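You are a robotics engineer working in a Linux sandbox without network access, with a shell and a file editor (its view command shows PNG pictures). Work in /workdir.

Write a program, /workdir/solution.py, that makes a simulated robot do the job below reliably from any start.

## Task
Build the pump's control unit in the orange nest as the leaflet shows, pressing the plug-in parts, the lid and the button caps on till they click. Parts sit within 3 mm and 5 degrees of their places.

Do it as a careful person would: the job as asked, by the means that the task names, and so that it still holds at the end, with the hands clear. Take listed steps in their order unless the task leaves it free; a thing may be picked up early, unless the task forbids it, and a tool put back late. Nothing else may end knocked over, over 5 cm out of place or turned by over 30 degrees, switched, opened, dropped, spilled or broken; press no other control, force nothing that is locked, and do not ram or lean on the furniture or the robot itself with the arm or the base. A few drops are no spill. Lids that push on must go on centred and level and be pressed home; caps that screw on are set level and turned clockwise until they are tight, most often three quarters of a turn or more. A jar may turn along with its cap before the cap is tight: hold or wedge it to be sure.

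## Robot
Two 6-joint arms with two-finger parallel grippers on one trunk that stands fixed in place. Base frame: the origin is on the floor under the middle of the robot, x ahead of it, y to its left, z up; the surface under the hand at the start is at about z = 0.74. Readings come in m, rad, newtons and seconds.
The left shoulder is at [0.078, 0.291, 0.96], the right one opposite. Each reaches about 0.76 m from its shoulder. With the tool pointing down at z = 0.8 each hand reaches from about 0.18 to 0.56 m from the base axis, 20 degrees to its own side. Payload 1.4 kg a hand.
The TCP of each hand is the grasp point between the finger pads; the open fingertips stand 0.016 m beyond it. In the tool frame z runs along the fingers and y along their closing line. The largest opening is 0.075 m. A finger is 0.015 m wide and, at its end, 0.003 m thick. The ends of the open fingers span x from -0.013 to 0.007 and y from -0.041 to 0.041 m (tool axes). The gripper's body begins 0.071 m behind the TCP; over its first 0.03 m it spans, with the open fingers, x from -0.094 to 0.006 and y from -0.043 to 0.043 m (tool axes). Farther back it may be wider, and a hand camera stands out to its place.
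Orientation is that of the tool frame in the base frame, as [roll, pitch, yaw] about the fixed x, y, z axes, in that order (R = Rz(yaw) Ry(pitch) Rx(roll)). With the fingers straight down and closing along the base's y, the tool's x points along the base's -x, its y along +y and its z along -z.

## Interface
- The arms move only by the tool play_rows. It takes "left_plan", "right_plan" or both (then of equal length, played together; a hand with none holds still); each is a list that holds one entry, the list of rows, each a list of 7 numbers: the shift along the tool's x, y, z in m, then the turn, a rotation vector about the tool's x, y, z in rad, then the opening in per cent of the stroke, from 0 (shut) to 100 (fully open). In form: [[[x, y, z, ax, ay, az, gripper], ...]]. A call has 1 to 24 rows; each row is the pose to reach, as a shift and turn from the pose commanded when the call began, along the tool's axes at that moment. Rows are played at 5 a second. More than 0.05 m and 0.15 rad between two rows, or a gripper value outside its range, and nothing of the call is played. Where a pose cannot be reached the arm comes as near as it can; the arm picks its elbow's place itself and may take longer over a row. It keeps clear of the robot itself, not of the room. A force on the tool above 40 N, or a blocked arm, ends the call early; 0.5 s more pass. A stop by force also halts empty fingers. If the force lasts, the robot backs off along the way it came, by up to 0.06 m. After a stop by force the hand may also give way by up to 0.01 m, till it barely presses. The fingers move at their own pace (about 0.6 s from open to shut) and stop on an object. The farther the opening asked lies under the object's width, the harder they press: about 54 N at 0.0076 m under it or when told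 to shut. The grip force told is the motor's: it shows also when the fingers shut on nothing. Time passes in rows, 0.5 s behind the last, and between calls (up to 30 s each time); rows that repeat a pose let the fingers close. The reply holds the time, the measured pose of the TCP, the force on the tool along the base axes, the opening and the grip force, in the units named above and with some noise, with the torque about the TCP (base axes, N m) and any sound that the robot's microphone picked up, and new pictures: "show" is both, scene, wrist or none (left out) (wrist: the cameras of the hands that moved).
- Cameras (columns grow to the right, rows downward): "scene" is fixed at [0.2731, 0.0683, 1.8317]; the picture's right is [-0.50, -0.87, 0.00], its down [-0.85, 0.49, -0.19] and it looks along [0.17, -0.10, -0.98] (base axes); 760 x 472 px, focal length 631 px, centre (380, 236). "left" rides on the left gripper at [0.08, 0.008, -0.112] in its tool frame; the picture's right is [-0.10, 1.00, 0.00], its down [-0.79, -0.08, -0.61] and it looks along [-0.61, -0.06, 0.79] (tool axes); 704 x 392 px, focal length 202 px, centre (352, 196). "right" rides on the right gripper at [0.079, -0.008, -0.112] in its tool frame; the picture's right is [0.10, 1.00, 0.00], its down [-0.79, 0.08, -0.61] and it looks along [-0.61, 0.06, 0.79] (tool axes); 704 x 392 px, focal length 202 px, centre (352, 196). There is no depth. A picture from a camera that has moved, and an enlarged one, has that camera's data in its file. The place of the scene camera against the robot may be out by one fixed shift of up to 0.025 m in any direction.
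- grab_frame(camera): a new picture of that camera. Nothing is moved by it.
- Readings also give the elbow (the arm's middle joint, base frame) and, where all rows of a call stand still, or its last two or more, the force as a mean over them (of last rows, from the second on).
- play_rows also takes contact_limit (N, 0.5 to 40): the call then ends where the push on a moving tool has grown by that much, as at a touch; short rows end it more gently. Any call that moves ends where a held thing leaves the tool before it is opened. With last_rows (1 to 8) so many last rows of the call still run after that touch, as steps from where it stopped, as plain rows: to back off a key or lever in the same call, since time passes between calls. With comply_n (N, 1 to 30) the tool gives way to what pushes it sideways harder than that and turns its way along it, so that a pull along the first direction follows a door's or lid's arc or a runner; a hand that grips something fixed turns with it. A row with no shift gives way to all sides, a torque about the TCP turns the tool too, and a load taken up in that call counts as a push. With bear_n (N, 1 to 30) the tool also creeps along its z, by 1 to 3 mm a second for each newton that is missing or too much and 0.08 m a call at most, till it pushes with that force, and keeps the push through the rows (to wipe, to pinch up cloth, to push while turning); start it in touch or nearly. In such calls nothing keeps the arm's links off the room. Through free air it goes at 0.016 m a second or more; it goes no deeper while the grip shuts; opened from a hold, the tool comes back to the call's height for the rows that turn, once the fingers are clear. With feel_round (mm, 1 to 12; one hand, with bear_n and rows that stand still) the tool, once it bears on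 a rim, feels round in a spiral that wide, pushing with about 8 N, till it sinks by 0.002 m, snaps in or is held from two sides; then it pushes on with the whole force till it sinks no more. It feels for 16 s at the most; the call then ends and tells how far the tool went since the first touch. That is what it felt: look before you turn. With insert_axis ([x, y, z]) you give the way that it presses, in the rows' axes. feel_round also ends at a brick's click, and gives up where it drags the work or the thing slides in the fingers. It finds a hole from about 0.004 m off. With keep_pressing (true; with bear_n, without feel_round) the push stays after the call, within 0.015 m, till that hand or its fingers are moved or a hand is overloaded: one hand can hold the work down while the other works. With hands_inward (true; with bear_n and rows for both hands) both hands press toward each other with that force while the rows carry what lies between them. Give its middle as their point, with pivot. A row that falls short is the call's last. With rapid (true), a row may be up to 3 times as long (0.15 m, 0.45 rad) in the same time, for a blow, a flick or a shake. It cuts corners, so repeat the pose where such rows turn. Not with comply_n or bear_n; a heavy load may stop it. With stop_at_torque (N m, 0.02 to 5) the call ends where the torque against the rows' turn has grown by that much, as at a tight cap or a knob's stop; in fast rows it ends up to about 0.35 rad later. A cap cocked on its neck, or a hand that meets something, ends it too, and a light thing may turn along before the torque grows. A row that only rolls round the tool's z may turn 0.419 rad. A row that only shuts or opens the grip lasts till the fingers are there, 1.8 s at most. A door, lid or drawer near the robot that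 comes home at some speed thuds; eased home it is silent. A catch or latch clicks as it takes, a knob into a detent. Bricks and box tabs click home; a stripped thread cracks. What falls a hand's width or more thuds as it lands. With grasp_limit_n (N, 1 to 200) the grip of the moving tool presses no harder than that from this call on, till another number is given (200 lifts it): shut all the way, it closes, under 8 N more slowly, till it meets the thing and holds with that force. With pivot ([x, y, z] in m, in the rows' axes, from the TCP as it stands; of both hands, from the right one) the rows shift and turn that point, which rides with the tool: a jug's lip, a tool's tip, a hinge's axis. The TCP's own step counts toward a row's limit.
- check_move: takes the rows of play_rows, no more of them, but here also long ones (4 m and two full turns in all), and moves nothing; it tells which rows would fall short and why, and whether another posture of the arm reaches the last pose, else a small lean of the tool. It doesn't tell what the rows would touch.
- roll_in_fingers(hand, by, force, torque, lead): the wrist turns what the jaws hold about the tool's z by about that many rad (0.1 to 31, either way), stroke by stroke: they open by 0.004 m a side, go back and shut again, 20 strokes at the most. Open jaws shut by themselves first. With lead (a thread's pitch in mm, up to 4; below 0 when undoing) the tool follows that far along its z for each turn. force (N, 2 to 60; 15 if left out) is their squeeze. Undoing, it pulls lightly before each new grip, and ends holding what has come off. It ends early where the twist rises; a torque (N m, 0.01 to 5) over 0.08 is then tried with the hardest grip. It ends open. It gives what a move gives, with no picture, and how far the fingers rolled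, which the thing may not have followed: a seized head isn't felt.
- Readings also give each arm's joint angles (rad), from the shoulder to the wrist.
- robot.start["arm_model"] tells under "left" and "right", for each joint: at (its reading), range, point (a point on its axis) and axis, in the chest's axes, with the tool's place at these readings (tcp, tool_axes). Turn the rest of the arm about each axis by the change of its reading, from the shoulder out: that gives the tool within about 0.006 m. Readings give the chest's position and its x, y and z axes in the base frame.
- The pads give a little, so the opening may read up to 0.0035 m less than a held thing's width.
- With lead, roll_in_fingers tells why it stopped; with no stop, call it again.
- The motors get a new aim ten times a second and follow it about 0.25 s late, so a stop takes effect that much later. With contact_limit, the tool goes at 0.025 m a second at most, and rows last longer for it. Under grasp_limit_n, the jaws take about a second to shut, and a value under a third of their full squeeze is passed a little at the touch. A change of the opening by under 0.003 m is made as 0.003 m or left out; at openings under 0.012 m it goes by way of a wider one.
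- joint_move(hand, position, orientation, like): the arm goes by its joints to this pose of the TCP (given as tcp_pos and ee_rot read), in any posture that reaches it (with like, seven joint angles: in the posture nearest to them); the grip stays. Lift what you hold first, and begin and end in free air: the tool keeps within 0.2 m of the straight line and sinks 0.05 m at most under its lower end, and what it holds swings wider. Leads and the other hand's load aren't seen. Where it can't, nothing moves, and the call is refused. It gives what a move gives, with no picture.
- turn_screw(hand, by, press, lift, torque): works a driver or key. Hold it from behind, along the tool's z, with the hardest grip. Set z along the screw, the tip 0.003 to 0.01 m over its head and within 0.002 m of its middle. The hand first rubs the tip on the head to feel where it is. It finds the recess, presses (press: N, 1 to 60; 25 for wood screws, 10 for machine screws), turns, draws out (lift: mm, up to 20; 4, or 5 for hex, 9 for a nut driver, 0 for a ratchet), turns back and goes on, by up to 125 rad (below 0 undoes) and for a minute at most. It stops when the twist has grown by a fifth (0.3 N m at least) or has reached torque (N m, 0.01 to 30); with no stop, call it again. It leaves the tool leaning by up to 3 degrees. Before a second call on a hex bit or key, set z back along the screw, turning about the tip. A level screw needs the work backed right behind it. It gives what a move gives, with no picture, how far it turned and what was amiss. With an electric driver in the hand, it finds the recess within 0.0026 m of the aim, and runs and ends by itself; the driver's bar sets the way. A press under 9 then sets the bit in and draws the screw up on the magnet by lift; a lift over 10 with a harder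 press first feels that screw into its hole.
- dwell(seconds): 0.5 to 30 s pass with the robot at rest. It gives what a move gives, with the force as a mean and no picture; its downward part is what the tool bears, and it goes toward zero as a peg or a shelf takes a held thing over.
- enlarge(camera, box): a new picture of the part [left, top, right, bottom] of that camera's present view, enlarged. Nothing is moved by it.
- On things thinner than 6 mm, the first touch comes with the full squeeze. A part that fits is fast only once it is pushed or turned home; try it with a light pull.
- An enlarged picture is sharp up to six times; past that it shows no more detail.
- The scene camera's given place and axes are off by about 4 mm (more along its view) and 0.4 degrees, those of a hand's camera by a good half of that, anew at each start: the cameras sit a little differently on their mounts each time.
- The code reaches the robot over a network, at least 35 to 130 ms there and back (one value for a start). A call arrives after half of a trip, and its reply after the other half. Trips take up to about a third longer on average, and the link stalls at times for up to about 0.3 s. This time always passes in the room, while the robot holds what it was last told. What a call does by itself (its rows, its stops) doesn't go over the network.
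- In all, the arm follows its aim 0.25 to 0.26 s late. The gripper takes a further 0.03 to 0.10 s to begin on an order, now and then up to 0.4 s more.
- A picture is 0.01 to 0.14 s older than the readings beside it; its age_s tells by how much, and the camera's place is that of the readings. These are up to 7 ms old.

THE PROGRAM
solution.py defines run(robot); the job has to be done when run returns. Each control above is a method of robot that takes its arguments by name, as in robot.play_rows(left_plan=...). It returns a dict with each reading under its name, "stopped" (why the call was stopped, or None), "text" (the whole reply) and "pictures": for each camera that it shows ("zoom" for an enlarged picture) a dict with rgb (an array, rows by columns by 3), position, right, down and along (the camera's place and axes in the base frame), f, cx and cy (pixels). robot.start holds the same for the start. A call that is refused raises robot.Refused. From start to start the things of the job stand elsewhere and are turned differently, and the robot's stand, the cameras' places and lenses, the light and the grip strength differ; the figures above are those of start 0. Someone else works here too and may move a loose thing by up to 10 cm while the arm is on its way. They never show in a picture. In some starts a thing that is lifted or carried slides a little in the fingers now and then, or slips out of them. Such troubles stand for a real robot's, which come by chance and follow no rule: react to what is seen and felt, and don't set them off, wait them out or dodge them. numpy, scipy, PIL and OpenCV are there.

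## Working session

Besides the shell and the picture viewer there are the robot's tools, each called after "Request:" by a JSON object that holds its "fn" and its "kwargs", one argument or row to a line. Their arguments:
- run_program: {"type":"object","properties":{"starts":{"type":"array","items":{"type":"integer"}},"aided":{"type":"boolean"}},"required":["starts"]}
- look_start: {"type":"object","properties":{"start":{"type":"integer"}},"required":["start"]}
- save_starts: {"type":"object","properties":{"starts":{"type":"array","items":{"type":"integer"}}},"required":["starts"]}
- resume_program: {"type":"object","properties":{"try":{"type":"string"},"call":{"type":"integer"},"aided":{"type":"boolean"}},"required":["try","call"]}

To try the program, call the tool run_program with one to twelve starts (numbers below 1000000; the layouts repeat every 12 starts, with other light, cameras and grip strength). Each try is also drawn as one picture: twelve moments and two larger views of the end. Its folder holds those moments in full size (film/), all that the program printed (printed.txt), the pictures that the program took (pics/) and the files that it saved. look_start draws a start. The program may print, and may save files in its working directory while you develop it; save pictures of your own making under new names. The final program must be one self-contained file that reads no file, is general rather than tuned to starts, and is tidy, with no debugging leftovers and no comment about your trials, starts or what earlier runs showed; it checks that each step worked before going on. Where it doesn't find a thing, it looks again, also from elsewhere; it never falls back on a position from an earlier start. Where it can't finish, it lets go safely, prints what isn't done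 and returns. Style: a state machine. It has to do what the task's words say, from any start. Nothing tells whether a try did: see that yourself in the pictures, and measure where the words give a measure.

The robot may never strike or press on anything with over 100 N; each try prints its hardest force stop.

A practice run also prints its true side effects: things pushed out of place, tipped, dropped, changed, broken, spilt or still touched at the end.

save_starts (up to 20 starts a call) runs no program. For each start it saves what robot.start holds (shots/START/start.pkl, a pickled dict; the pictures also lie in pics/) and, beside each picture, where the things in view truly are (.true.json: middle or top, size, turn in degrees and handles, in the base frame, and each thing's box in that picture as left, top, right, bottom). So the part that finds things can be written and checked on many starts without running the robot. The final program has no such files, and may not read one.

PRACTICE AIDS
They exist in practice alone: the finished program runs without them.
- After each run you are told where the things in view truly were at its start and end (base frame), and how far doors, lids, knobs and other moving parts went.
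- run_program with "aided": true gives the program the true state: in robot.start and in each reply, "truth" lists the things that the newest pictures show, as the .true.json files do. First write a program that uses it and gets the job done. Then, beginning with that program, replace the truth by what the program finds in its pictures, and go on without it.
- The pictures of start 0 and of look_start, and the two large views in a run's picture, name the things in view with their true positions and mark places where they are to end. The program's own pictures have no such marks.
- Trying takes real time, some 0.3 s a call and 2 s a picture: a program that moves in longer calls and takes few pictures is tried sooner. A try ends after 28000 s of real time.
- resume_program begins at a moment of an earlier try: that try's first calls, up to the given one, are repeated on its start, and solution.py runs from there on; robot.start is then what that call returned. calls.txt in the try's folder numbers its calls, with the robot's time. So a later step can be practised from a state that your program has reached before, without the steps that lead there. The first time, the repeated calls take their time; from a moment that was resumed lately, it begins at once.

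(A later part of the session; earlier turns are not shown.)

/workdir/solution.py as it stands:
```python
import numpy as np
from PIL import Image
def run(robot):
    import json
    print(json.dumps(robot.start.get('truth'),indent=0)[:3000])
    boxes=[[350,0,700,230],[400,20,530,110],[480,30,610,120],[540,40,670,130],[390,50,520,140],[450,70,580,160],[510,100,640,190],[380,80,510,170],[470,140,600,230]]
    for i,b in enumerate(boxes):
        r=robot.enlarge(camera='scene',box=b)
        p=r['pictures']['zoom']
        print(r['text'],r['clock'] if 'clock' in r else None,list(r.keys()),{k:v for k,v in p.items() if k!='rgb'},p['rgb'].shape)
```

View /workdir/runs/002_start6/film.png

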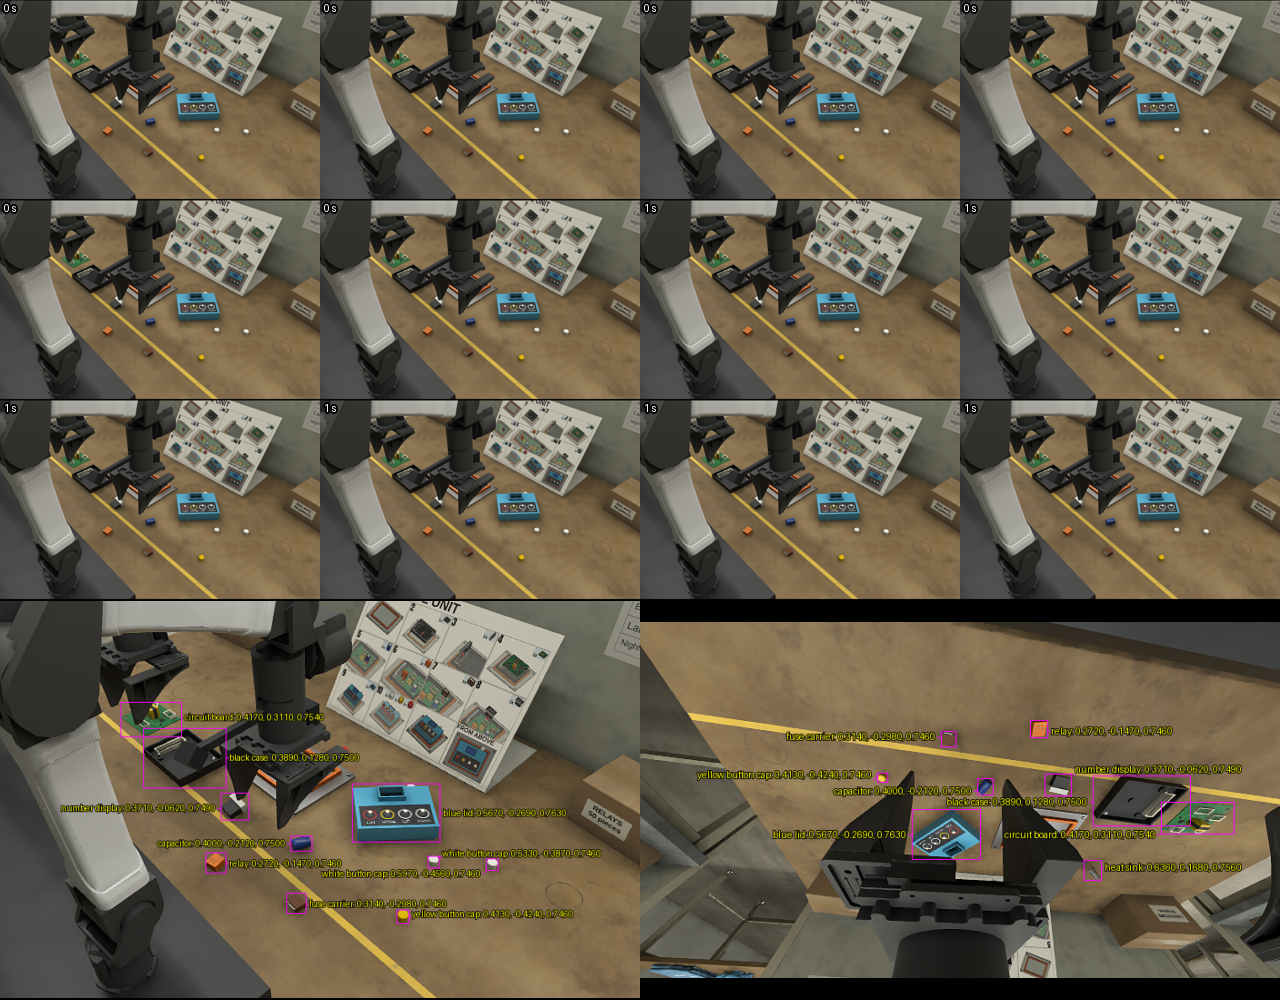

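```bash
cd /workdir; python3 -c "
from PIL import Image
for j in range(2):
    W=Image.new('RGB',(1520,944))
    for i in range(4):
        W.paste(Image.open(f'runs/002_start6/pics/00{j*4+i+2}_zoom.png'),((i%2)*760,(i//2)*472))
    W.save(f'v/m{j}.png')
"
```

```text
(no output)
```

View /workdir/v/m0.png

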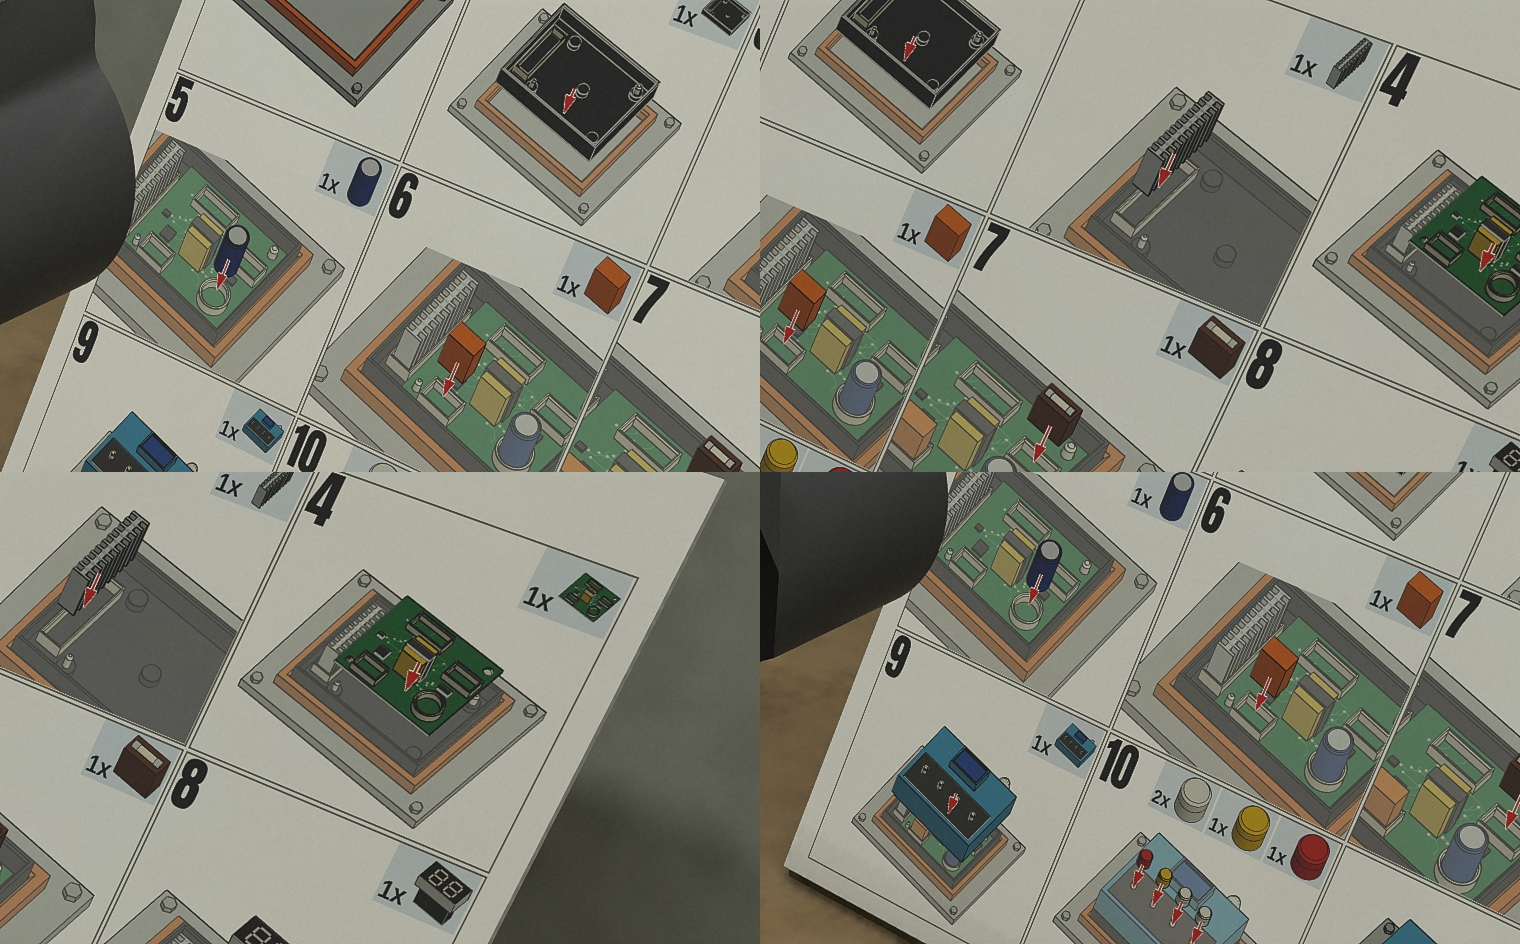

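View /workdir/v/m1.png

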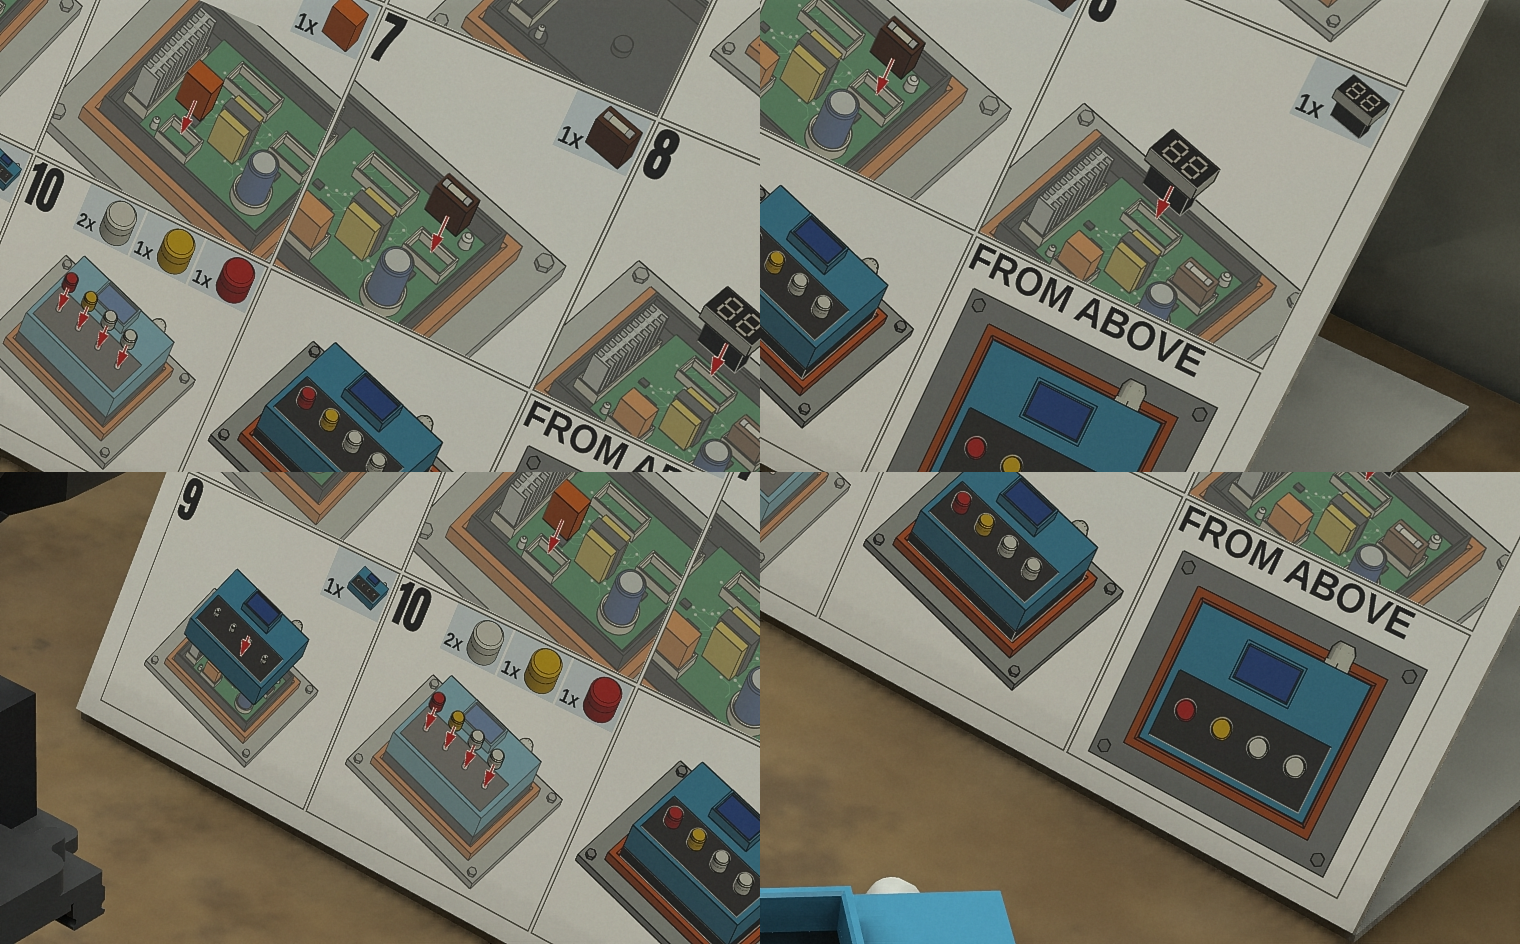

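```bash
cd /workdir
python3 - <<'E'
import pickle, numpy as np
np.set_printoptions(precision=4,suppress=True,linewidth=200)
for s in range(12):
    d=pickle.load(open(f'/workdir/shots/{s}/start.pkl','rb'))
    print(s,d['chest position'],d['chest axes'][0],d['left_tcp_pos'],d['right_tcp_pos'],d['scene']['position'],d['scene']['f'],d['left']['f'],d['right']['f'],d['left']['rgb'].shape,d['scene']['rgb'].shape)
from scipy.spatial.transform import Rotation as Ro
for s in (0,3,7):
  d=pickle.load(open(f'/workdir/shots/{s}/start.pkl','rb'))
  for h in ('left','right'):
    m=d['arm_model'][h]
    P=np.array(m['point']);A=np.array(m['axis']);q=np.array(m['at'])
    R=np.array(m['tool_axes']).T;t=np.array(m['tcp'])
    # undo joints to zero config
    q0=np.array([0,0,0,np.pi/2,np.pi/2,np.pi/2,0])
    for i in range(6,-1,-1):
        if i==2: continue
        Q=Ro.from_rotvec(A[i]/np.linalg.norm(A[i])*(q0[i]-q[i])).as_matrix()
        t=P[i]+Q@(t-P[i]);R=Q@R
        for k in range(i+1,7):
            P[k]=P[i]+Q@(P[k]-P[i]);A[k]=Q@A[k]
    print(h,'P',P.ravel(),'\nA',A.ravel(),'\n',t,R.ravel())
    Rt=Ro.from_euler('xyz',d[h+'_ee_rot']).as_matrix();c=d[h]
    print(' cam',Rt.T@(c['position']-d[h+'_tcp_pos']),(Rt.T@np.array([c['right'],c['down'],c['along']]).T).T.ravel())
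E
```

```text
Traceback (most recent call last):
  File "<stdin>", line 5, in <module>
KeyError: 'scene'
```

Request:
{"fn": "save_starts", "kwargs": {
  "starts": [12,13,14,15,16,17,18,19,20,21,22,23]
}}

```text
shots/12: start.pkl, pics/000_scene.true.json, pics/000_right.true.json, pics/000_left.true.json
shots/13: start.pkl, pics/000_scene.true.json, pics/000_right.true.json, pics/000_left.true.json
shots/14: start.pkl, pics/000_scene.true.json, pics/000_right.true.json, pics/000_left.true.json
shots/15: start.pkl, pics/000_scene.true.json, pics/000_right.true.json, pics/000_left.true.json
shots/16: start.pkl, pics/000_scene.true.json, pics/000_right.true.json, pics/000_left.true.json
shots/17: start.pkl, pics/000_scene.true.json, pics/000_right.true.json, pics/000_left.true.json
shots/18: start.pkl, pics/000_scene.true.json, pics/000_right.true.json, pics/000_left.true.json
shots/19: start.pkl, pics/000_scene.true.json, pics/000_right.true.json, pics/000_left.true.json
shots/20: start.pkl, pics/000_scene.true.json, pics/000_right.true.json, pics/000_left.true.json
shots/21: start.pkl, pics/000_scene.true.json, pics/000_right.true.json, pics/000_left.true.json
shots/22: start.pkl, pics/000_scene.true.json, pics/000_right.true.json, pics/000_left.true.json
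shots/23: start.pkl, pics/000_scene.true.json, pics/000_right.true.json, pics/000_left.true.json
```

```bash
cd /workdir; python3 - <<'E'
import pickle, numpy as np, json
np.set_printoptions(precision=4,suppress=True,linewidth=200)
d=pickle.load(open(f'/workdir/shots/0/start.pkl','rb')); print(d.keys())
for s in range(24):
    d=pickle.load(open(f'/workdir/shots/{s}/start.pkl','rb'))
    p=d.get('pictures',d)
    T=json.load(open(f'/workdir/shots/{s}/pics/000_left.true.json'))['things'][0]
    print(s,d['chest position'],d['left_tcp_pos'],p['scene']['position'],p['scene']['f'],p['left']['f'],p['right']['f'],p['left']['rgb'].shape[:2],p['scene']['rgb'].shape[:2],T['name'][:7],T['centre'],T['yaw'])
from scipy.spatial.transform import Rotation as Ro
for s in (0,3):
  d=pickle.load(open(f'/workdir/shots/{s}/start.pkl','rb'))
  for h in ('left','right'):
    m=d['arm_model'][h]
    P=np.array(m['point']);A=np.array(m['axis']);q=np.array(m['at'])
    R=np.array(m['tool_axes']).T;t=np.array(m['tcp'])
    # undo joints to zero config
    q0=np.array([0,0,0,np.pi/2,np.pi/2,np.pi/2,0])
    for i in range(6,-1,-1):
        if i==2: continue
        Q=Ro.from_rotvec(A[i]/np.linalg.norm(A[i])*(q0[i]-q[i])).as_matrix()
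        t=P[i]+Q@(t-P[i]);R=Q@R
        for k in range(i+1,7):
            P[k]=P[i]+Q@(P[k]-P[i]);A[k]=Q@A[k]
    print(h,'P',P.ravel(),'\nA',A.ravel(),'\n',t,R.ravel())
    Rt=Ro.from_euler('xyz',d[h+'_ee_rot']).as_matrix();c=d.get('pictures',d)[h]
    print(' cam',Rt.T@(c['position']-d[h+'_tcp_pos']),(Rt.T@np.array([c['right'],c['down'],c['along']]).T).T.ravel())
E
```

```text
dict_keys(['stopped', 'text', 'clock', 'left_tcp_pos', 'left_ee_rot', 'left_contact_force', 'left_wrist_torque', 'left_gripper_width', 'left_gripper_force', 'left_joint angles', 'left_elbow', 'right_tcp_pos', 'right_ee_rot', 'right_contact_force', 'right_wrist_torque', 'right_gripper_width', 'right_gripper_force', 'right_joint angles', 'right_elbow', 'chest position', 'chest axes', 'pictures', 'arm_model'])
0 [-0.0, -0.0001, 0.9599] [0.2906, 0.1636, 1.0263] [0.2731 0.0683 1.8317] 631.2 202.4 202.4 (392, 704) (472, 760) black c [0.447, 0.318, 0.75] -103.0
1 [-0.0, -0.0, 0.96] [0.3565, 0.1714, 0.9596] [ 0.1623 -0.6689  1.5177] 574.2 202.4 202.4 (392, 704) (472, 760) black c [0.549, 0.215, 0.75] -170.0
2 [-0.0002, 0.0001, 0.9599] [0.2725, 0.0277, 0.96] [ 0.1951 -0.9923  1.0741] 648.4 202.4 202.4 (392, 704) (472, 760) black c [0.371, 0.178, 0.75] 32.0
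3 [-0.0, 0.0, 0.96] [0.3139, 0.1128, 0.993] [ 0.2305 -0.5237  1.6864] 534.7 202.4 202.4 (392, 704) (472, 760) black c [0.29, 0.307, 0.75] -119.0
4 [-0.0001, 0.0, 0.96] [0.3097, 0.1201, 0.9598] [0.3011 0.8501 1.4242] 530.6 202.4 202.4 (392, 704) (472, 760) black c [0.313, 0.242, 0.75] 16.0
5 [0.0001, 0.0, 0.9602] [0.2988, 0.2586, 0.9579] [0.1713 0.2449 1.7505] 581.7 202.4 202.4 (392, 704) (472, 760) black c [0.485, 0.345, 0.75] 168.0
6 [0.0, -0.0001, 0.96] [0.27, 0.0467, 0.9598] [-0.0021 -0.6795  1.4149] 648.4 202.4 202.4 (392, 704) (472, 760) black c [0.389, 0.128, 0.75] -90.0
7 [0.0, 0.0, 0.96] [0.3161, 0.1028, 0.9598] [ 0.1431 -0.5589  1.4831] 648.4 202.4 202.4 (392, 704) (472, 760) black c [0.497, 0.311, 0.75] 96.0
8 [0.0, -0.0, 0.9601] [0.266, 0.0606, 0.9902] [ 0.3095 -0.8455  1.1789] 576.3 202.4 202.4 (392, 704) (472, 760) black c [0.412, 0.295, 0.75] -25.0
9 [0.0001, 0.0, 0.9601] [0.3058, 0.2505, 1.0081] [ 0.0319 -0.1072  2.1545] 648.4 202.4 202.4 (392, 704) (472, 760) black c [0.457, 0.551, 0.75] 80.0
10 [0.0, -0.0001, 0.96] [0.2936, 0.1598, 1.0125] [-0.0843  0.7882  1.1764] 648.4 202.4 202.4 (392, 704) (472, 760) black c [0.273, 0.223, 0.75] -58.0
11 [-0.0001, -0.0, 0.9599] [0.3004, 0.2528, 0.9587] [0.1945 0.0228 1.8231] 578.7 202.4 202.4 (392, 704) (472, 760) black c [0.527, 0.455, 0.75] -52.0
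12 [0.0001, 0.0001, 0.9601] [0.3368, 0.2053, 0.9597] [ 0.2744 -0.1926  1.8062] 577.8 202.4 202.4 (392, 704) (472, 760) black c [0.447, 0.318, 0.75] -103.0
13 [0.0001, -0.0001, 0.9601] [0.3496, 0.1844, 0.9594] [ 0.2717 -0.8928  1.113 ] 615.8 202.4 202.4 (392, 704) (472, 760) black c [0.549, 0.215, 0.75] -170.0
14 [-0.0, 0.0001, 0.96] [0.273, 0.0226, 0.96] [ 0.0268 -0.8313  1.3883] 648.4 202.4 202.4 (392, 704) (472, 760) black c [0.371, 0.178, 0.75] 32.0
15 [0.0002, 0.0, 0.96] [0.2613, 0.0779, 1.017] [ 0.1823 -0.8605  1.186 ] 648.4 202.4 202.4 (392, 704) (472, 760) black c [0.29, 0.307, 0.75] -119.0
16 [-0.0, 0.0001, 0.9598] [0.308, 0.1251, 0.9878] [ 0.154  -0.0846  1.8152] 586.9 202.4 202.4 (392, 704) (472, 760) black c [0.313, 0.242, 0.75] 16.0
17 [-0.0001, 0.0001, 0.96] [0.3416, 0.2857, 0.9865] [ 0.1122 -0.8141  1.521 ] 648.4 202.4 202.4 (392, 704) (472, 760) black c [0.485, 0.345, 0.75] 168.0
18 [0.0, 0.0001, 0.96] [0.2681, 0.0474, 0.9981] [-0.0028 -0.7009  1.3852] 648.4 202.4 202.4 (392, 704) (472, 760) black c [0.389, 0.128, 0.75] -90.0
19 [-0.0001, 0.0001, 0.96] [0.3016, 0.1458, 0.959] [ 0.2639 -0.6809  1.3694] 608.1 202.4 202.4 (392, 704) (472, 760) black c [0.497, 0.311, 0.75] 96.0
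20 [-0.0001, -0.0001, 0.96] [0.2658, 0.0609, 0.9598] [0.0922 0.033  1.7679] 602.8 202.4 202.4 (392, 704) (472, 760) black c [0.412, 0.295, 0.75] -25.0
21 [-0.0001, -0.0001, 0.9601] [0.3222, 0.2256, 0.9585] [ 0.2735 -0.1409  1.8481] 506.6 202.4 202.4 (392, 704) (472, 760) black c [0.457, 0.551, 0.75] 80.0
22 [0.0001, -0.0, 0.96] [0.2951, 0.1589, 0.9914] [0.1504 0.9497 1.092 ] 648.4 202.4 202.4 (392, 704) (472, 760) black c [0.273, 0.223, 0.75] -58.0
23 [-0.0001, -0.0002, 0.96] [0.3399, 0.2876, 0.9584] [ 0.2127 -0.4351  1.6777] 558.0 202.4 202.4 (392, 704) (472, 760) black c [0.527, 0.455, 0.75] -52.0
left P [ 0.06    0.3    -0.0409  0.0799  0.3     0.      0.0799  0.3     0.      0.08    0.3     0.264   0.325   0.3     0.3241  0.3644  0.3     0.2501  0.325   0.2999  0.2148] 
A [ 0.      0.     -1.      0.0001  1.      0.      0.      0.      0.      0.0001  1.     -0.      0.0001  1.     -0.      1.     -0.0001  0.0001 -0.     -0.      1.    ] 
 [0.281  0.3    0.0837] [-1.      0.0001  0.      0.0001  1.      0.     -0.0001  0.     -1.    ]
 cam [ 0.0799  0.0077 -0.1126] [-0.0955  0.9954  0.0011 -0.7877 -0.0748 -0.6116 -0.6086 -0.0593  0.7911]
right P [ 0.06   -0.3    -0.0409  0.08   -0.2999 -0.      0.08   -0.2999 -0.      0.08   -0.3     0.264   0.325  -0.3     0.324   0.3645 -0.3     0.25    0.325  -0.3     0.2147] 
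A [ 0.      0.      1.      0.0001  1.      0.      0.      0.      0.      0.0001  1.      0.      0.0001  1.      0.     -1.      0.0001 -0.0001  0.0001  0.     -1.    ] 
 [ 0.281  -0.2999  0.0837] [-1.      0.      0.0001 -0.      1.      0.     -0.0001 -0.0001 -1.    ]
 cam [ 0.0791 -0.0082 -0.1131] [ 0.0994  0.9951  0.0004 -0.7879  0.079  -0.6108 -0.6078  0.0604  0.7919]
left P [ 0.06    0.3    -0.0409  0.0799  0.3     0.      0.0799  0.3     0.      0.08    0.3     0.264   0.325   0.2999  0.324   0.3645  0.3     0.2501  0.325   0.3     0.2147] 
A [ 0.      0.     -1.     -0.      1.      0.      0.      0.      0.     -0.      1.     -0.     -0.      1.      0.      1.     -0.      0.0001 -0.0001  0.      1.    ] 
 [0.281  0.3    0.0837] [-1.     -0.      0.0001  0.      1.     -0.     -0.0001  0.0001 -1.    ]
 cam [ 0.0795  0.0076 -0.1129] [-0.0976  0.9953 -0.0024 -0.7867 -0.0785 -0.6124 -0.6096 -0.0579  0.7905]
right P [ 0.06   -0.3    -0.0409  0.08   -0.3     0.      0.08   -0.3     0.      0.08   -0.3     0.264   0.3249 -0.3     0.3241  0.3645 -0.3     0.25    0.3249 -0.3     0.2147] 
A [ 0.      0.      1.      0.      1.      0.      0.      0.      0.      0.      1.     -0.      0.      1.     -0.     -1.      0.     -0.0002  0.0001 -0.     -1.    ] 
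 [ 0.281  -0.3     0.0837] [-1.      0.      0.0001  0.      1.     -0.     -0.0001 -0.     -1.    ]
 cam [ 0.079  -0.0081 -0.113 ] [ 0.0962  0.9953 -0.0014 -0.7868  0.0751 -0.6126 -0.6098  0.06    0.7904]
```

```bash
mkdir -p /workdir/dev; cd /workdir/dev; cat > kin0.py <<'E'
import numpy as np, math
from scipy.spatial.transform import Rotation as Ro
def rot(axis,a):
    return Ro.from_rotvec(np.eye(3)['xyz'.index(axis)]*a).as_matrix()
def pose(R=None,p=(0,0,0)):
    T=np.eye(4)
    if R is not None: T[:3,:3]=R
    T[:3,3]=p
    return T
def inv(T):
    return pose(T[:3,:3].T,-T[:3,:3].T@T[:3,3])
DOWN=np.diag([-1.,1,-1])
SIDE={'left':1,'right':-1}
LO=np.array([-2.583,-1.536,0.035,-1.536,0.035,-2.059]);HI=np.array([3.019,2.059,3.054,1.536,3.107,2.059])
def ik(hand,T):
    s=SIDE[hand];R=T[:3,:3]
    W=T[:3,3]-R@np.array([0.044,0,0.1663])-np.array([0.06,0.3*s,0.96])
    az=math.atan2(W[1],W[0]);r=math.hypot(W[0],W[1])-0.02
    M=rot('z',-az)@R
    z=M[:,2]
    pit=math.atan2(-z[0],-z[2])
    N=rot('y',-pit)@M
    roll=math.atan2(N[1,2],-N[2,2])
    K=rot('x',-roll)@N@DOWN
    spin=math.atan2(K[1,0],K[0,0])
    x=r+0.074*math.sin(pit);h=W[2]+0.074*math.cos(pit)
    L1=0.264;L2=math.hypot(0.245,0.06);b=math.atan2(0.06,0.245)
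    c=(x*x+h*h-L1*L1-L2*L2)/(2*L1*L2)
    if abs(c)>1: return None
    e=math.acos(c)
    q2=math.atan2(x,h)-math.atan2(L2*math.sin(e),L1+L2*c)
    q3=e+b
    q4=pit+math.pi-q2-q3
    q=np.array([-s*az,q2,q3,q4,math.pi/2+s*roll,s*spin])
    return q
def ok(q,m=0.03): return q is not None and np.all(q>LO+m) and np.all(q<HI-m)
def tool(r,h): return pose(Ro.from_euler('xyz',r[h+'_ee_rot']).as_matrix(),r[h+'_tcp_pos'])
def q7(q): return [float(v) for v in np.insert(q,2,0)]
def project(p,X):
    d=np.asarray(X)-p['position'];z=d@p['along']
    return np.stack([p['cx']+p['f']*(d@p['right'])/z,p['cy']+p['f']*(d@p['down'])/z],-1)
E
python3 - <<'E'
import sys;sys.path.insert(0,'/workdir/dev')
from kin0 import *
import pickle
np.set_printoptions(precision=4,suppress=True,linewidth=200)
for s in (0,3):
    d=pickle.load(open(f'/workdir/shots/{s}/start.pkl','rb'))
    for h in SIDE: print(ik(h,tool(d,h)),d[h+'_joint angles'])
E
cat > ex1.py <<'E'
import pickle
LOG=[]
def run(robot):
    import os
    print(os.getcwd(), os.listdir('.'))
    try: print(os.listdir('/workdir'))
    except Exception as e: print(e)
    th={}
    for t in robot.start['truth']: th.setdefault(t['name'],t)
    th['nest']={'centre':[0.51,0.115,0.75]}
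    def look(h,name,dist,yaws,zoom):
        c=np.array(th[name]['centre'])
        for yaw,tilt in yaws:
            az=math.atan2(c[1]-0.3*SIDE[h],c[0]-0.06)
            R=rot('z',az)@rot('y',-math.radians(tilt))@rot('z',math.radians(yaw))@DOWN
            # thing at 18 deg from the tool's z, seen from the camera
            loc=np.array([0.08,0,-0.113])+dist*np.array([-math.sin(0.33),0,math.cos(0.33)])
            T=pose(R,c-R@loc)
            q=ik(h,T)
            if not ok(q) or T[2,3]<0.80: print('skip',name,yaw,tilt,q,T[2,3]);continue
            try: r=robot.joint_move(hand=h,position=T[:3,3].tolist(),orientation=Ro.from_matrix(R).as_euler('xyz').tolist(),like=q7(q))
            except robot.Refused as e: print('refused',e);continue
            M=tool(r,h);D=inv(T)@M
            print(name,yaw,tilt,'t',r['clock'],'err',np.round((M[:3,3]-T[:3,3])*1000,1),np.round(np.degrees(Ro.from_matrix(D[:3,:3]).as_rotvec()),1),'dq',np.round(np.degrees(np.delete(r[h+'_joint angles'],2)-q),2),r[h+'_contact_force'],r['stopped'])
            g=robot.grab_frame(camera=h);p=g['pictures'][h]
            u,v=project(p,c);w=352/zoom;hh=196/zoom
            z=robot.enlarge(camera=h,box=[int(max(0,u-w)),int(max(0,v-hh)),int(u+w),int(max(0,v-hh)+2*hh)])
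            LOG.append((name,h,T,r,p,z['pictures']['zoom']))
    V=[(0,0),(70,0),(-70,0)]
    look('left','black case',0.2,V,2.2)
    look('left','nest',0.22,V,1.8)
    look('left','circuit board',0.2,[(0,25),(70,30),(-70,30)],2.6)
    look('left','heat sink',0.2,[(0,25),(70,30),(-70,30)],4)
    look('left','capacitor',0.2,V,5)
    robot.joint_move(hand='left',position=[0.3,0.35,0.95],orientation=[math.pi,0,math.pi])
    look('right','relay',0.2,V,5)
    look('right','number display',0.2,V,5)
    look('right','blue lid',0.22,[(0,20),(70,25),(-70,25)],2.2)
    look('right','fuse carrier',0.2,[(0,35),(70,40),(-70,40)],5)
    look('right','white button cap',0.2,V[:1],5)
    pickle.dump(LOG,open('log.pkl','wb'))
E
cat kin0.py ex1.py > ../solution.py
```

```text
[0.4573 0.143  1.4874 1.5074 1.5631 0.4537] [0.457, 0.141, 0.0, 1.491, 1.506, 1.562, 0.454]
[-0.4464  0.102   1.6143  1.4261  1.5807 -0.4429] [-0.447, 0.101, 0.0, 1.614, 1.426, 1.581, -0.443]
[0.5584 0.3018 1.4242 1.4066 1.5639 0.5528] [0.559, 0.302, 0.0, 1.424, 1.407, 1.564, 0.553]
[0.452  0.1217 1.5903 1.4228 1.5612 0.4515] [0.452, 0.122, 0.0, 1.588, 1.422, 1.562, 0.452]
```

Request:
{"fn": "run_program", "kwargs": {
  "starts": [0],
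  "aided": true
}}

```text
start 0: the program ran to its end; ended at 45 s after 76 calls; force stops 0; side effects: none; picture: runs/004_start0/film.png
truly, at the start (base frame, m): black case middle [0.447, 0.318, 0.75], turned -103.0 degrees; heat sink middle [0.634, 0.463, 0.756], turned 100.0 degrees; circuit board middle [0.631, 0.285, 0.754], turned -40.0 degrees; capacitor middle [0.387, 0.016, 0.75], turned -155.0 degrees; relay middle [0.475, -0.042, 0.746], turned -124.0 degrees; fuse carrier middle [0.74, -0.192, 0.746], turned 107.0 degrees; number display middle [0.419, -0.114, 0.749], turned 140.0 degrees; blue lid middle [0.607, -0.128, 0.763], turned 64.0 degrees; red button cap middle [0.33, 0.02, 0.746], turned -21.0 degrees; yellow button cap middle [0.638, 0.036, 0.746], turned 165.0 degrees; white button cap middle [0.425, -0.252, 0.746], turned -120.0 degrees; white button cap middle [0.446, -0.311, 0.746], turned -106.0 degrees
truly, at the end (base frame, m): black case middle [0.447, 0.318, 0.75], turned -103.0 degrees; heat sink middle [0.634, 0.463, 0.756], turned 100.0 degrees; circuit board middle [0.631, 0.285, 0.754], turned -40.0 degrees; capacitor middle [0.387, 0.016, 0.75], turned -155.0 degrees; relay middle [0.475, -0.042, 0.746], turned -124.0 degrees; fuse carrier middle [0.74, -0.192, 0.746], turned 107.0 degrees; number display middle [0.419, -0.114, 0.749], turned 140.0 degrees; blue lid middle [0.658, -0.139, 0.763], turned 73.0 degrees; red button cap middle [0.33, 0.02, 0.746], turned -21.0 degrees; yellow button cap middle [0.638, 0.036, 0.746], turned 165.0 degrees; white button cap middle [0.425, -0.252, 0.746], turned -120.0 degrees; white button cap middle [0.446, -0.311, 0.746], turned -106.0 degrees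; relay carton middle [0.84, -0.42, 0.785], turned -97.0 degrees
5  0.18 -0.29] [1.9, 0.1, -0.8] None
circuit board 70 30 t 11.6 err [-0.4  0.4 -7. ] [-1.1  0.1  0.4] dq [ 0.07  1.28 -1.08  0.82  0.3  -0.4 ] [2.1, 0.6, 0.4] None
circuit board -70 30 t 13.6 err [-2.1  1.  -7.6] [ 1.   0.1 -0.5] dq [-0.27  0.88 -0.16  0.31 -0.51  0.29] [2.5, -0.6, -0.5] None
heat sink 0 25 t 15.2 err [0.1 3.  4.4] [-0.5 -0.5  0.5] dq [-0.13 -0.62  0.42 -0.28  0.53 -0.57] [-3.9, -0.8, 0.2] None
heat sink 70 30 t 16.8 err [ 0.6 -0.6 -5.3] [-0.5 -0.2  0.6] dq [ 0.17  0.84 -0.38  0.02  0.42 -0.42] [2.5, 1.1, 0.1] None
heat sink -70 30 t 18.8 err [-1.2  0.1 -7.3] [ 0.8 -0.1 -0.5] dq [-0.21  0.84 -0.1   0.02 -0.51  0.42] [1.1, 0.1, 0.3] None
capacitor 0 0 t 20.5 err [-0.5 -2.5  2.1] [ 0.2 -0.8  0.7] dq [ 0.22 -0.74  0.8  -0.83 -0.27 -0.52] [-0.4, -0.6, -0.3] None
capacitor 70 0 t 22.0 err [-1.  -0.5 -5.1] [-0.8  0.5  0.7] dq [ 0.11  1.3  -1.16  0.75 -0.1  -0.61] [0.0, -0.2, -0.8] None
capacitor -70 0 t 23.9 err [-1.   1.  -3.6] [ 0.5  0.2 -0.6] dq [-0.07  0.61 -0.19  0.06 -0.1   0.5 ] [1.9, -1.6, -0.1] None
skip relay 0 0 None 0.8222084687056774
relay 70 0 t 27.3 err [-2.9  4.8  2.6] [ 0.2 -0.2 -0.2] dq [ 0.57 -0.48  0.25 -0.14 -0.1   0.45] [-2.3, -1.1, 0.3] None
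relay -70 0 t 29.2 err [-0.9  2.3  3.6] [-0.4 -0.1 -0.8] dq [ 0.27 -0.48  0.02  0.03 -0.1  -0.57] [-1.1, -1.0, 1.1] None
number display 0 0 t 30.7 err [ 0.7 -1.6 -2.3] [-0.1  0.4  0.8] dq [-0.29  0.58 -0.41  0.25 -0.1   0.4 ] [0.8, 0.8, 0.4] None
number display 70 0 t 32.2 err [-0.1 -1.4 -3.9] [-0.5  0.2  0.8] dq [-0.25  0.71 -0.28  0.05 -0.1   0.54] [0.6, 0.8, -0.1] None
number display -70 0 t 34.1 err [-3.6  1.1 -4.4] [ 0.7  0.4 -0.8] dq [ 0.36  0.65  0.13  0.05  0.01 -0.43] [-0.6, -0.4, -0.3] None
blue lid 0 20 t 35.8 err [-2.2  2.1  0.4] [-0.  -0.1  0.2] dq [ 0.25 -1.1   2.06 -1.05  0.13  0.52] [-2.9, -0.1, -1.1] None
blue lid 70 25 t 37.3 err [ 3.2  0.5 -0.5] [ 0.1 -0.4  0.5] dq [-0.15  0.65 -1.11  0.22 -0.3   0.25] [1.5, 0.5, -0.2] None
blue lid -70 25 t 39.2 err [-2.   1.6 -5. ] [ 0.8  0.2 -0.8] dq [ 0.36  0.65 -0.31  0.39  0.27 -0.53] [-1.4, 0.4, 0.0] None
skip fuse carrier 0 35 None 0.8171397487502471
fuse carrier 70 40 t 41.2 err [ 3.3  2.7 19.4] [ 1.3 -1.1  0.4] dq [ 0.08 -2.14  0.34  0.02 -0.33  0.35] [-0.2, 0.2, 0.4] None
fuse carrier -70 40 t 43.1 err [0.6 1.5 5. ] [-0.3 -0.5 -0.8] dq [ 0.26 -0.65  0.06  0.02  0.52 -0.58] [-2.9, -0.1, 0.3] None
white button cap 0 0 t 44.6 err [ 1.6  0.7 -5.4] [-0.5  0.6  0.7] dq [-0.22  1.44 -1.05  0.21 -0.5   0.52] [1.0, 0.7, -1.0] None
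```

```bash
cd /workdir; head -8 runs/004_start0/printed.txt; ls runs/004_start0; cat > dev/mont.py <<'E'
import sys
from PIL import Image
def mont(ims,out,cols=2,scale=1.0):
    ims=[Image.open(i) if isinstance(i,str) else Image.fromarray(i) for i in ims]
    w=int(max(i.size[0] for i in ims)*scale);h=int(max(i.size[1] for i in ims)*scale)
    W=Image.new('RGB',(w*cols,h*((len(ims)+cols-1)//cols)))
    for k,i in enumerate(ims):
        W.paste(i.resize((int(i.size[0]*scale),int(i.size[1]*scale)),Image.LANCZOS) if scale!=1 else i,((k%cols)*w,(k//cols)*h))
    W.save(out)
if __name__=='__main__':
    mont(sys.argv[4:],sys.argv[1],int(sys.argv[2]),float(sys.argv[3]))
E
python3 - <<'E'
import sys,pickle;sys.path.insert(0,'dev')
from mont import mont
L=pickle.load(open('runs/004_start0/log.pkl','rb'))
print([l[0] for l in L]); print(L[0][5]['rgb'].shape)
mont([L[0][4]['rgb']]+[l[5]['rgb'] for l in L[:5]],'v/a.png')
mont([l[5]['rgb'] for l in L[6:12]],'v/b.png')
E
```

```text
/workdir/runs/004_start0 ['.link', 'solution.py', 'printed.txt', 'pics']
['NOTES.md', 'shots', 'solution.py', 'dev', 'v', 'pics', 'start0', 'runs']
black case 0 0 t 1.3 err [-3.6 -0.6 -0.1] [ 0.1  0.5 -0.2] dq [ 0.08 -0.26  0.6   0.14 -0.1   0.17] [-2.2, -0.5, -0.9] None
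black case 70 0 t 2.8 err [-0.3 -1.3 -3.3] [-0.6  0.4  0.6] dq [ 0.23  0.8  -0.58  0.38  0.01 -0.35] [2.4, 0.8, 0.1] None
black case -70 0 t 4.7 err [-1.6  0.6 -4.4] [ 0.6  0.2 -0.4] dq [-0.12  0.68 -0.18  0.09 -0.1   0.35] [1.2, 0.0, -0.3] None
skip nest 0 0 None 0.8451293155762452
nest 70 0 t 6.6 err [ 0.6 -0.1  4.5] [0.7 0.1 0.5] dq [-0.13 -0.8   0.51 -0.31 -0.39 -0.51] [-0.1, -0.2, 0.4] None
nest -70 0 t 8.6 err [ 0.5 -0.4  3.2] [-0.4 -0.4 -0.5] dq [-0.05 -0.69  0.51 -0.43 -0.22  0.51] [-0.9, 0.6, -0.4] None
calls.txt
film
film.png
log.pkl
pics
printed.txt
solution.py
['black case', 'black case', 'black case', 'nest', 'nest', 'circuit board', 'circuit board', 'circuit board', 'heat sink', 'heat sink', 'heat sink', 'capacitor', 'capacitor', 'capacitor', 'relay', 'relay', 'number display', 'number display', 'number display', 'blue lid', 'blue lid', 'blue lid', 'fuse carrier', 'fuse carrier', 'white button cap']
(392, 704, 3)
```

View /workdir/v/a.png

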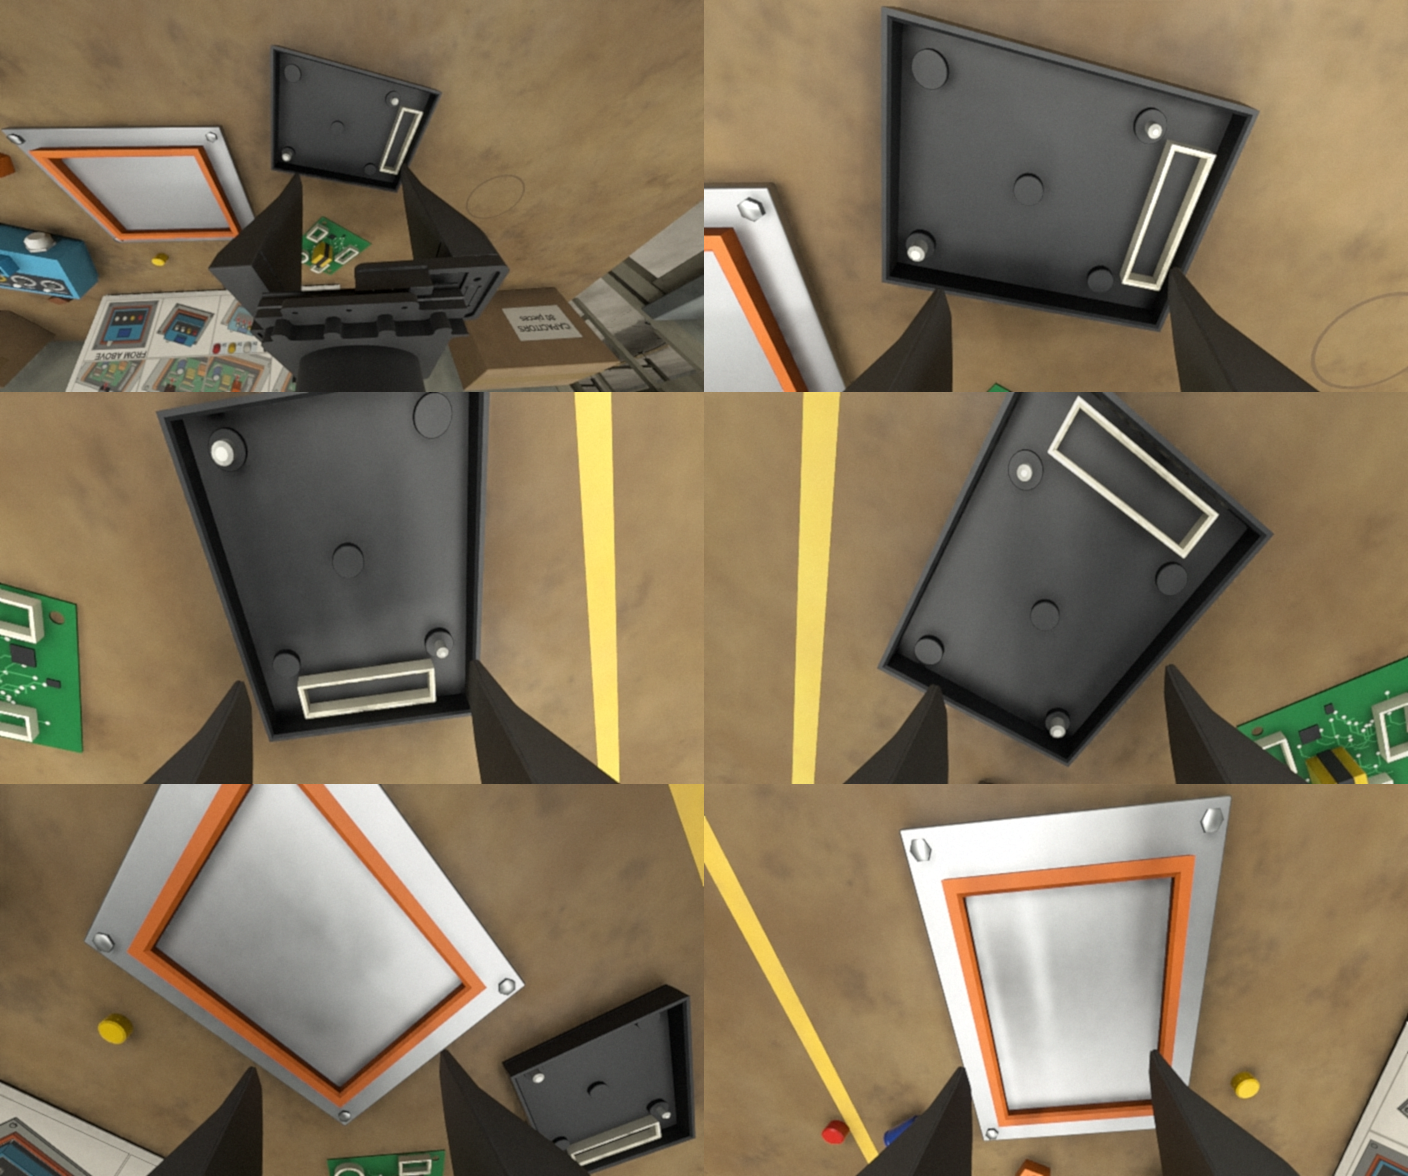

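View /workdir/v/b.png

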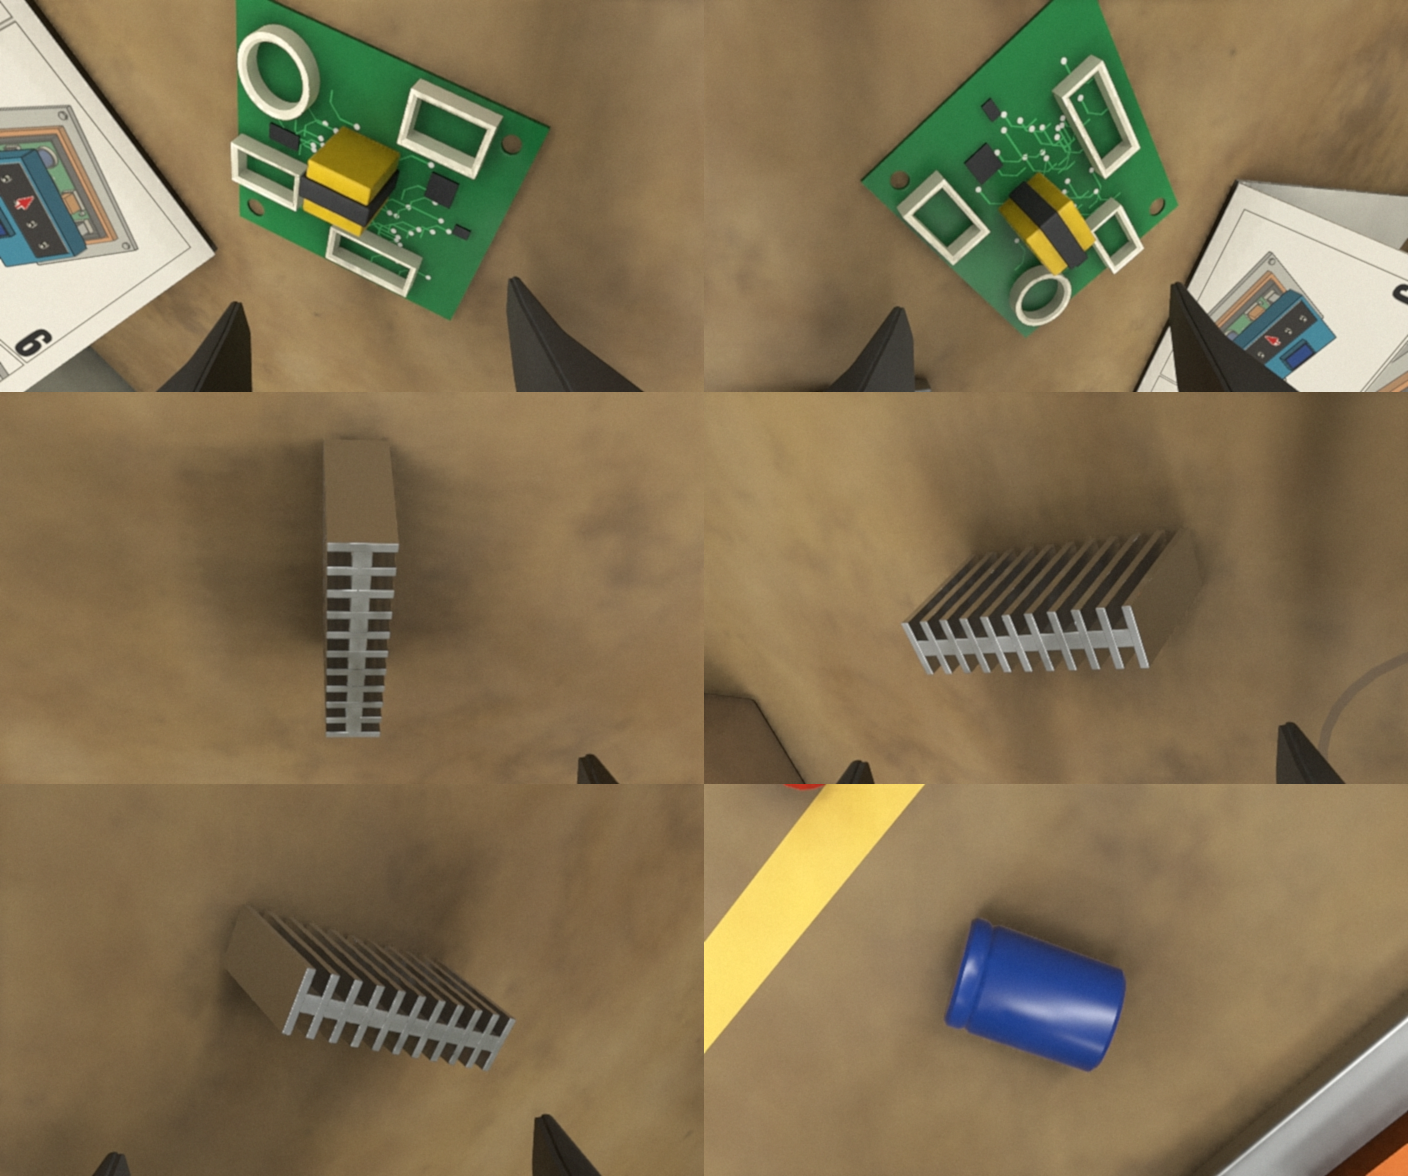

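```bash
cd /workdir; python3 - <<'E'
import sys,pickle;sys.path.insert(0,'dev')
from mont import mont
L=pickle.load(open('runs/004_start0/log.pkl','rb'))
mont([l[5]['rgb'][:,130:574] for l in L[12:19]+L[22:]],'v/a.png',4,0.85)
mont([l[5]['rgb'] for l in L[19:22]]+[L[22][4]['rgb']],'v/b.png')
E
```

```text
(no output)
```

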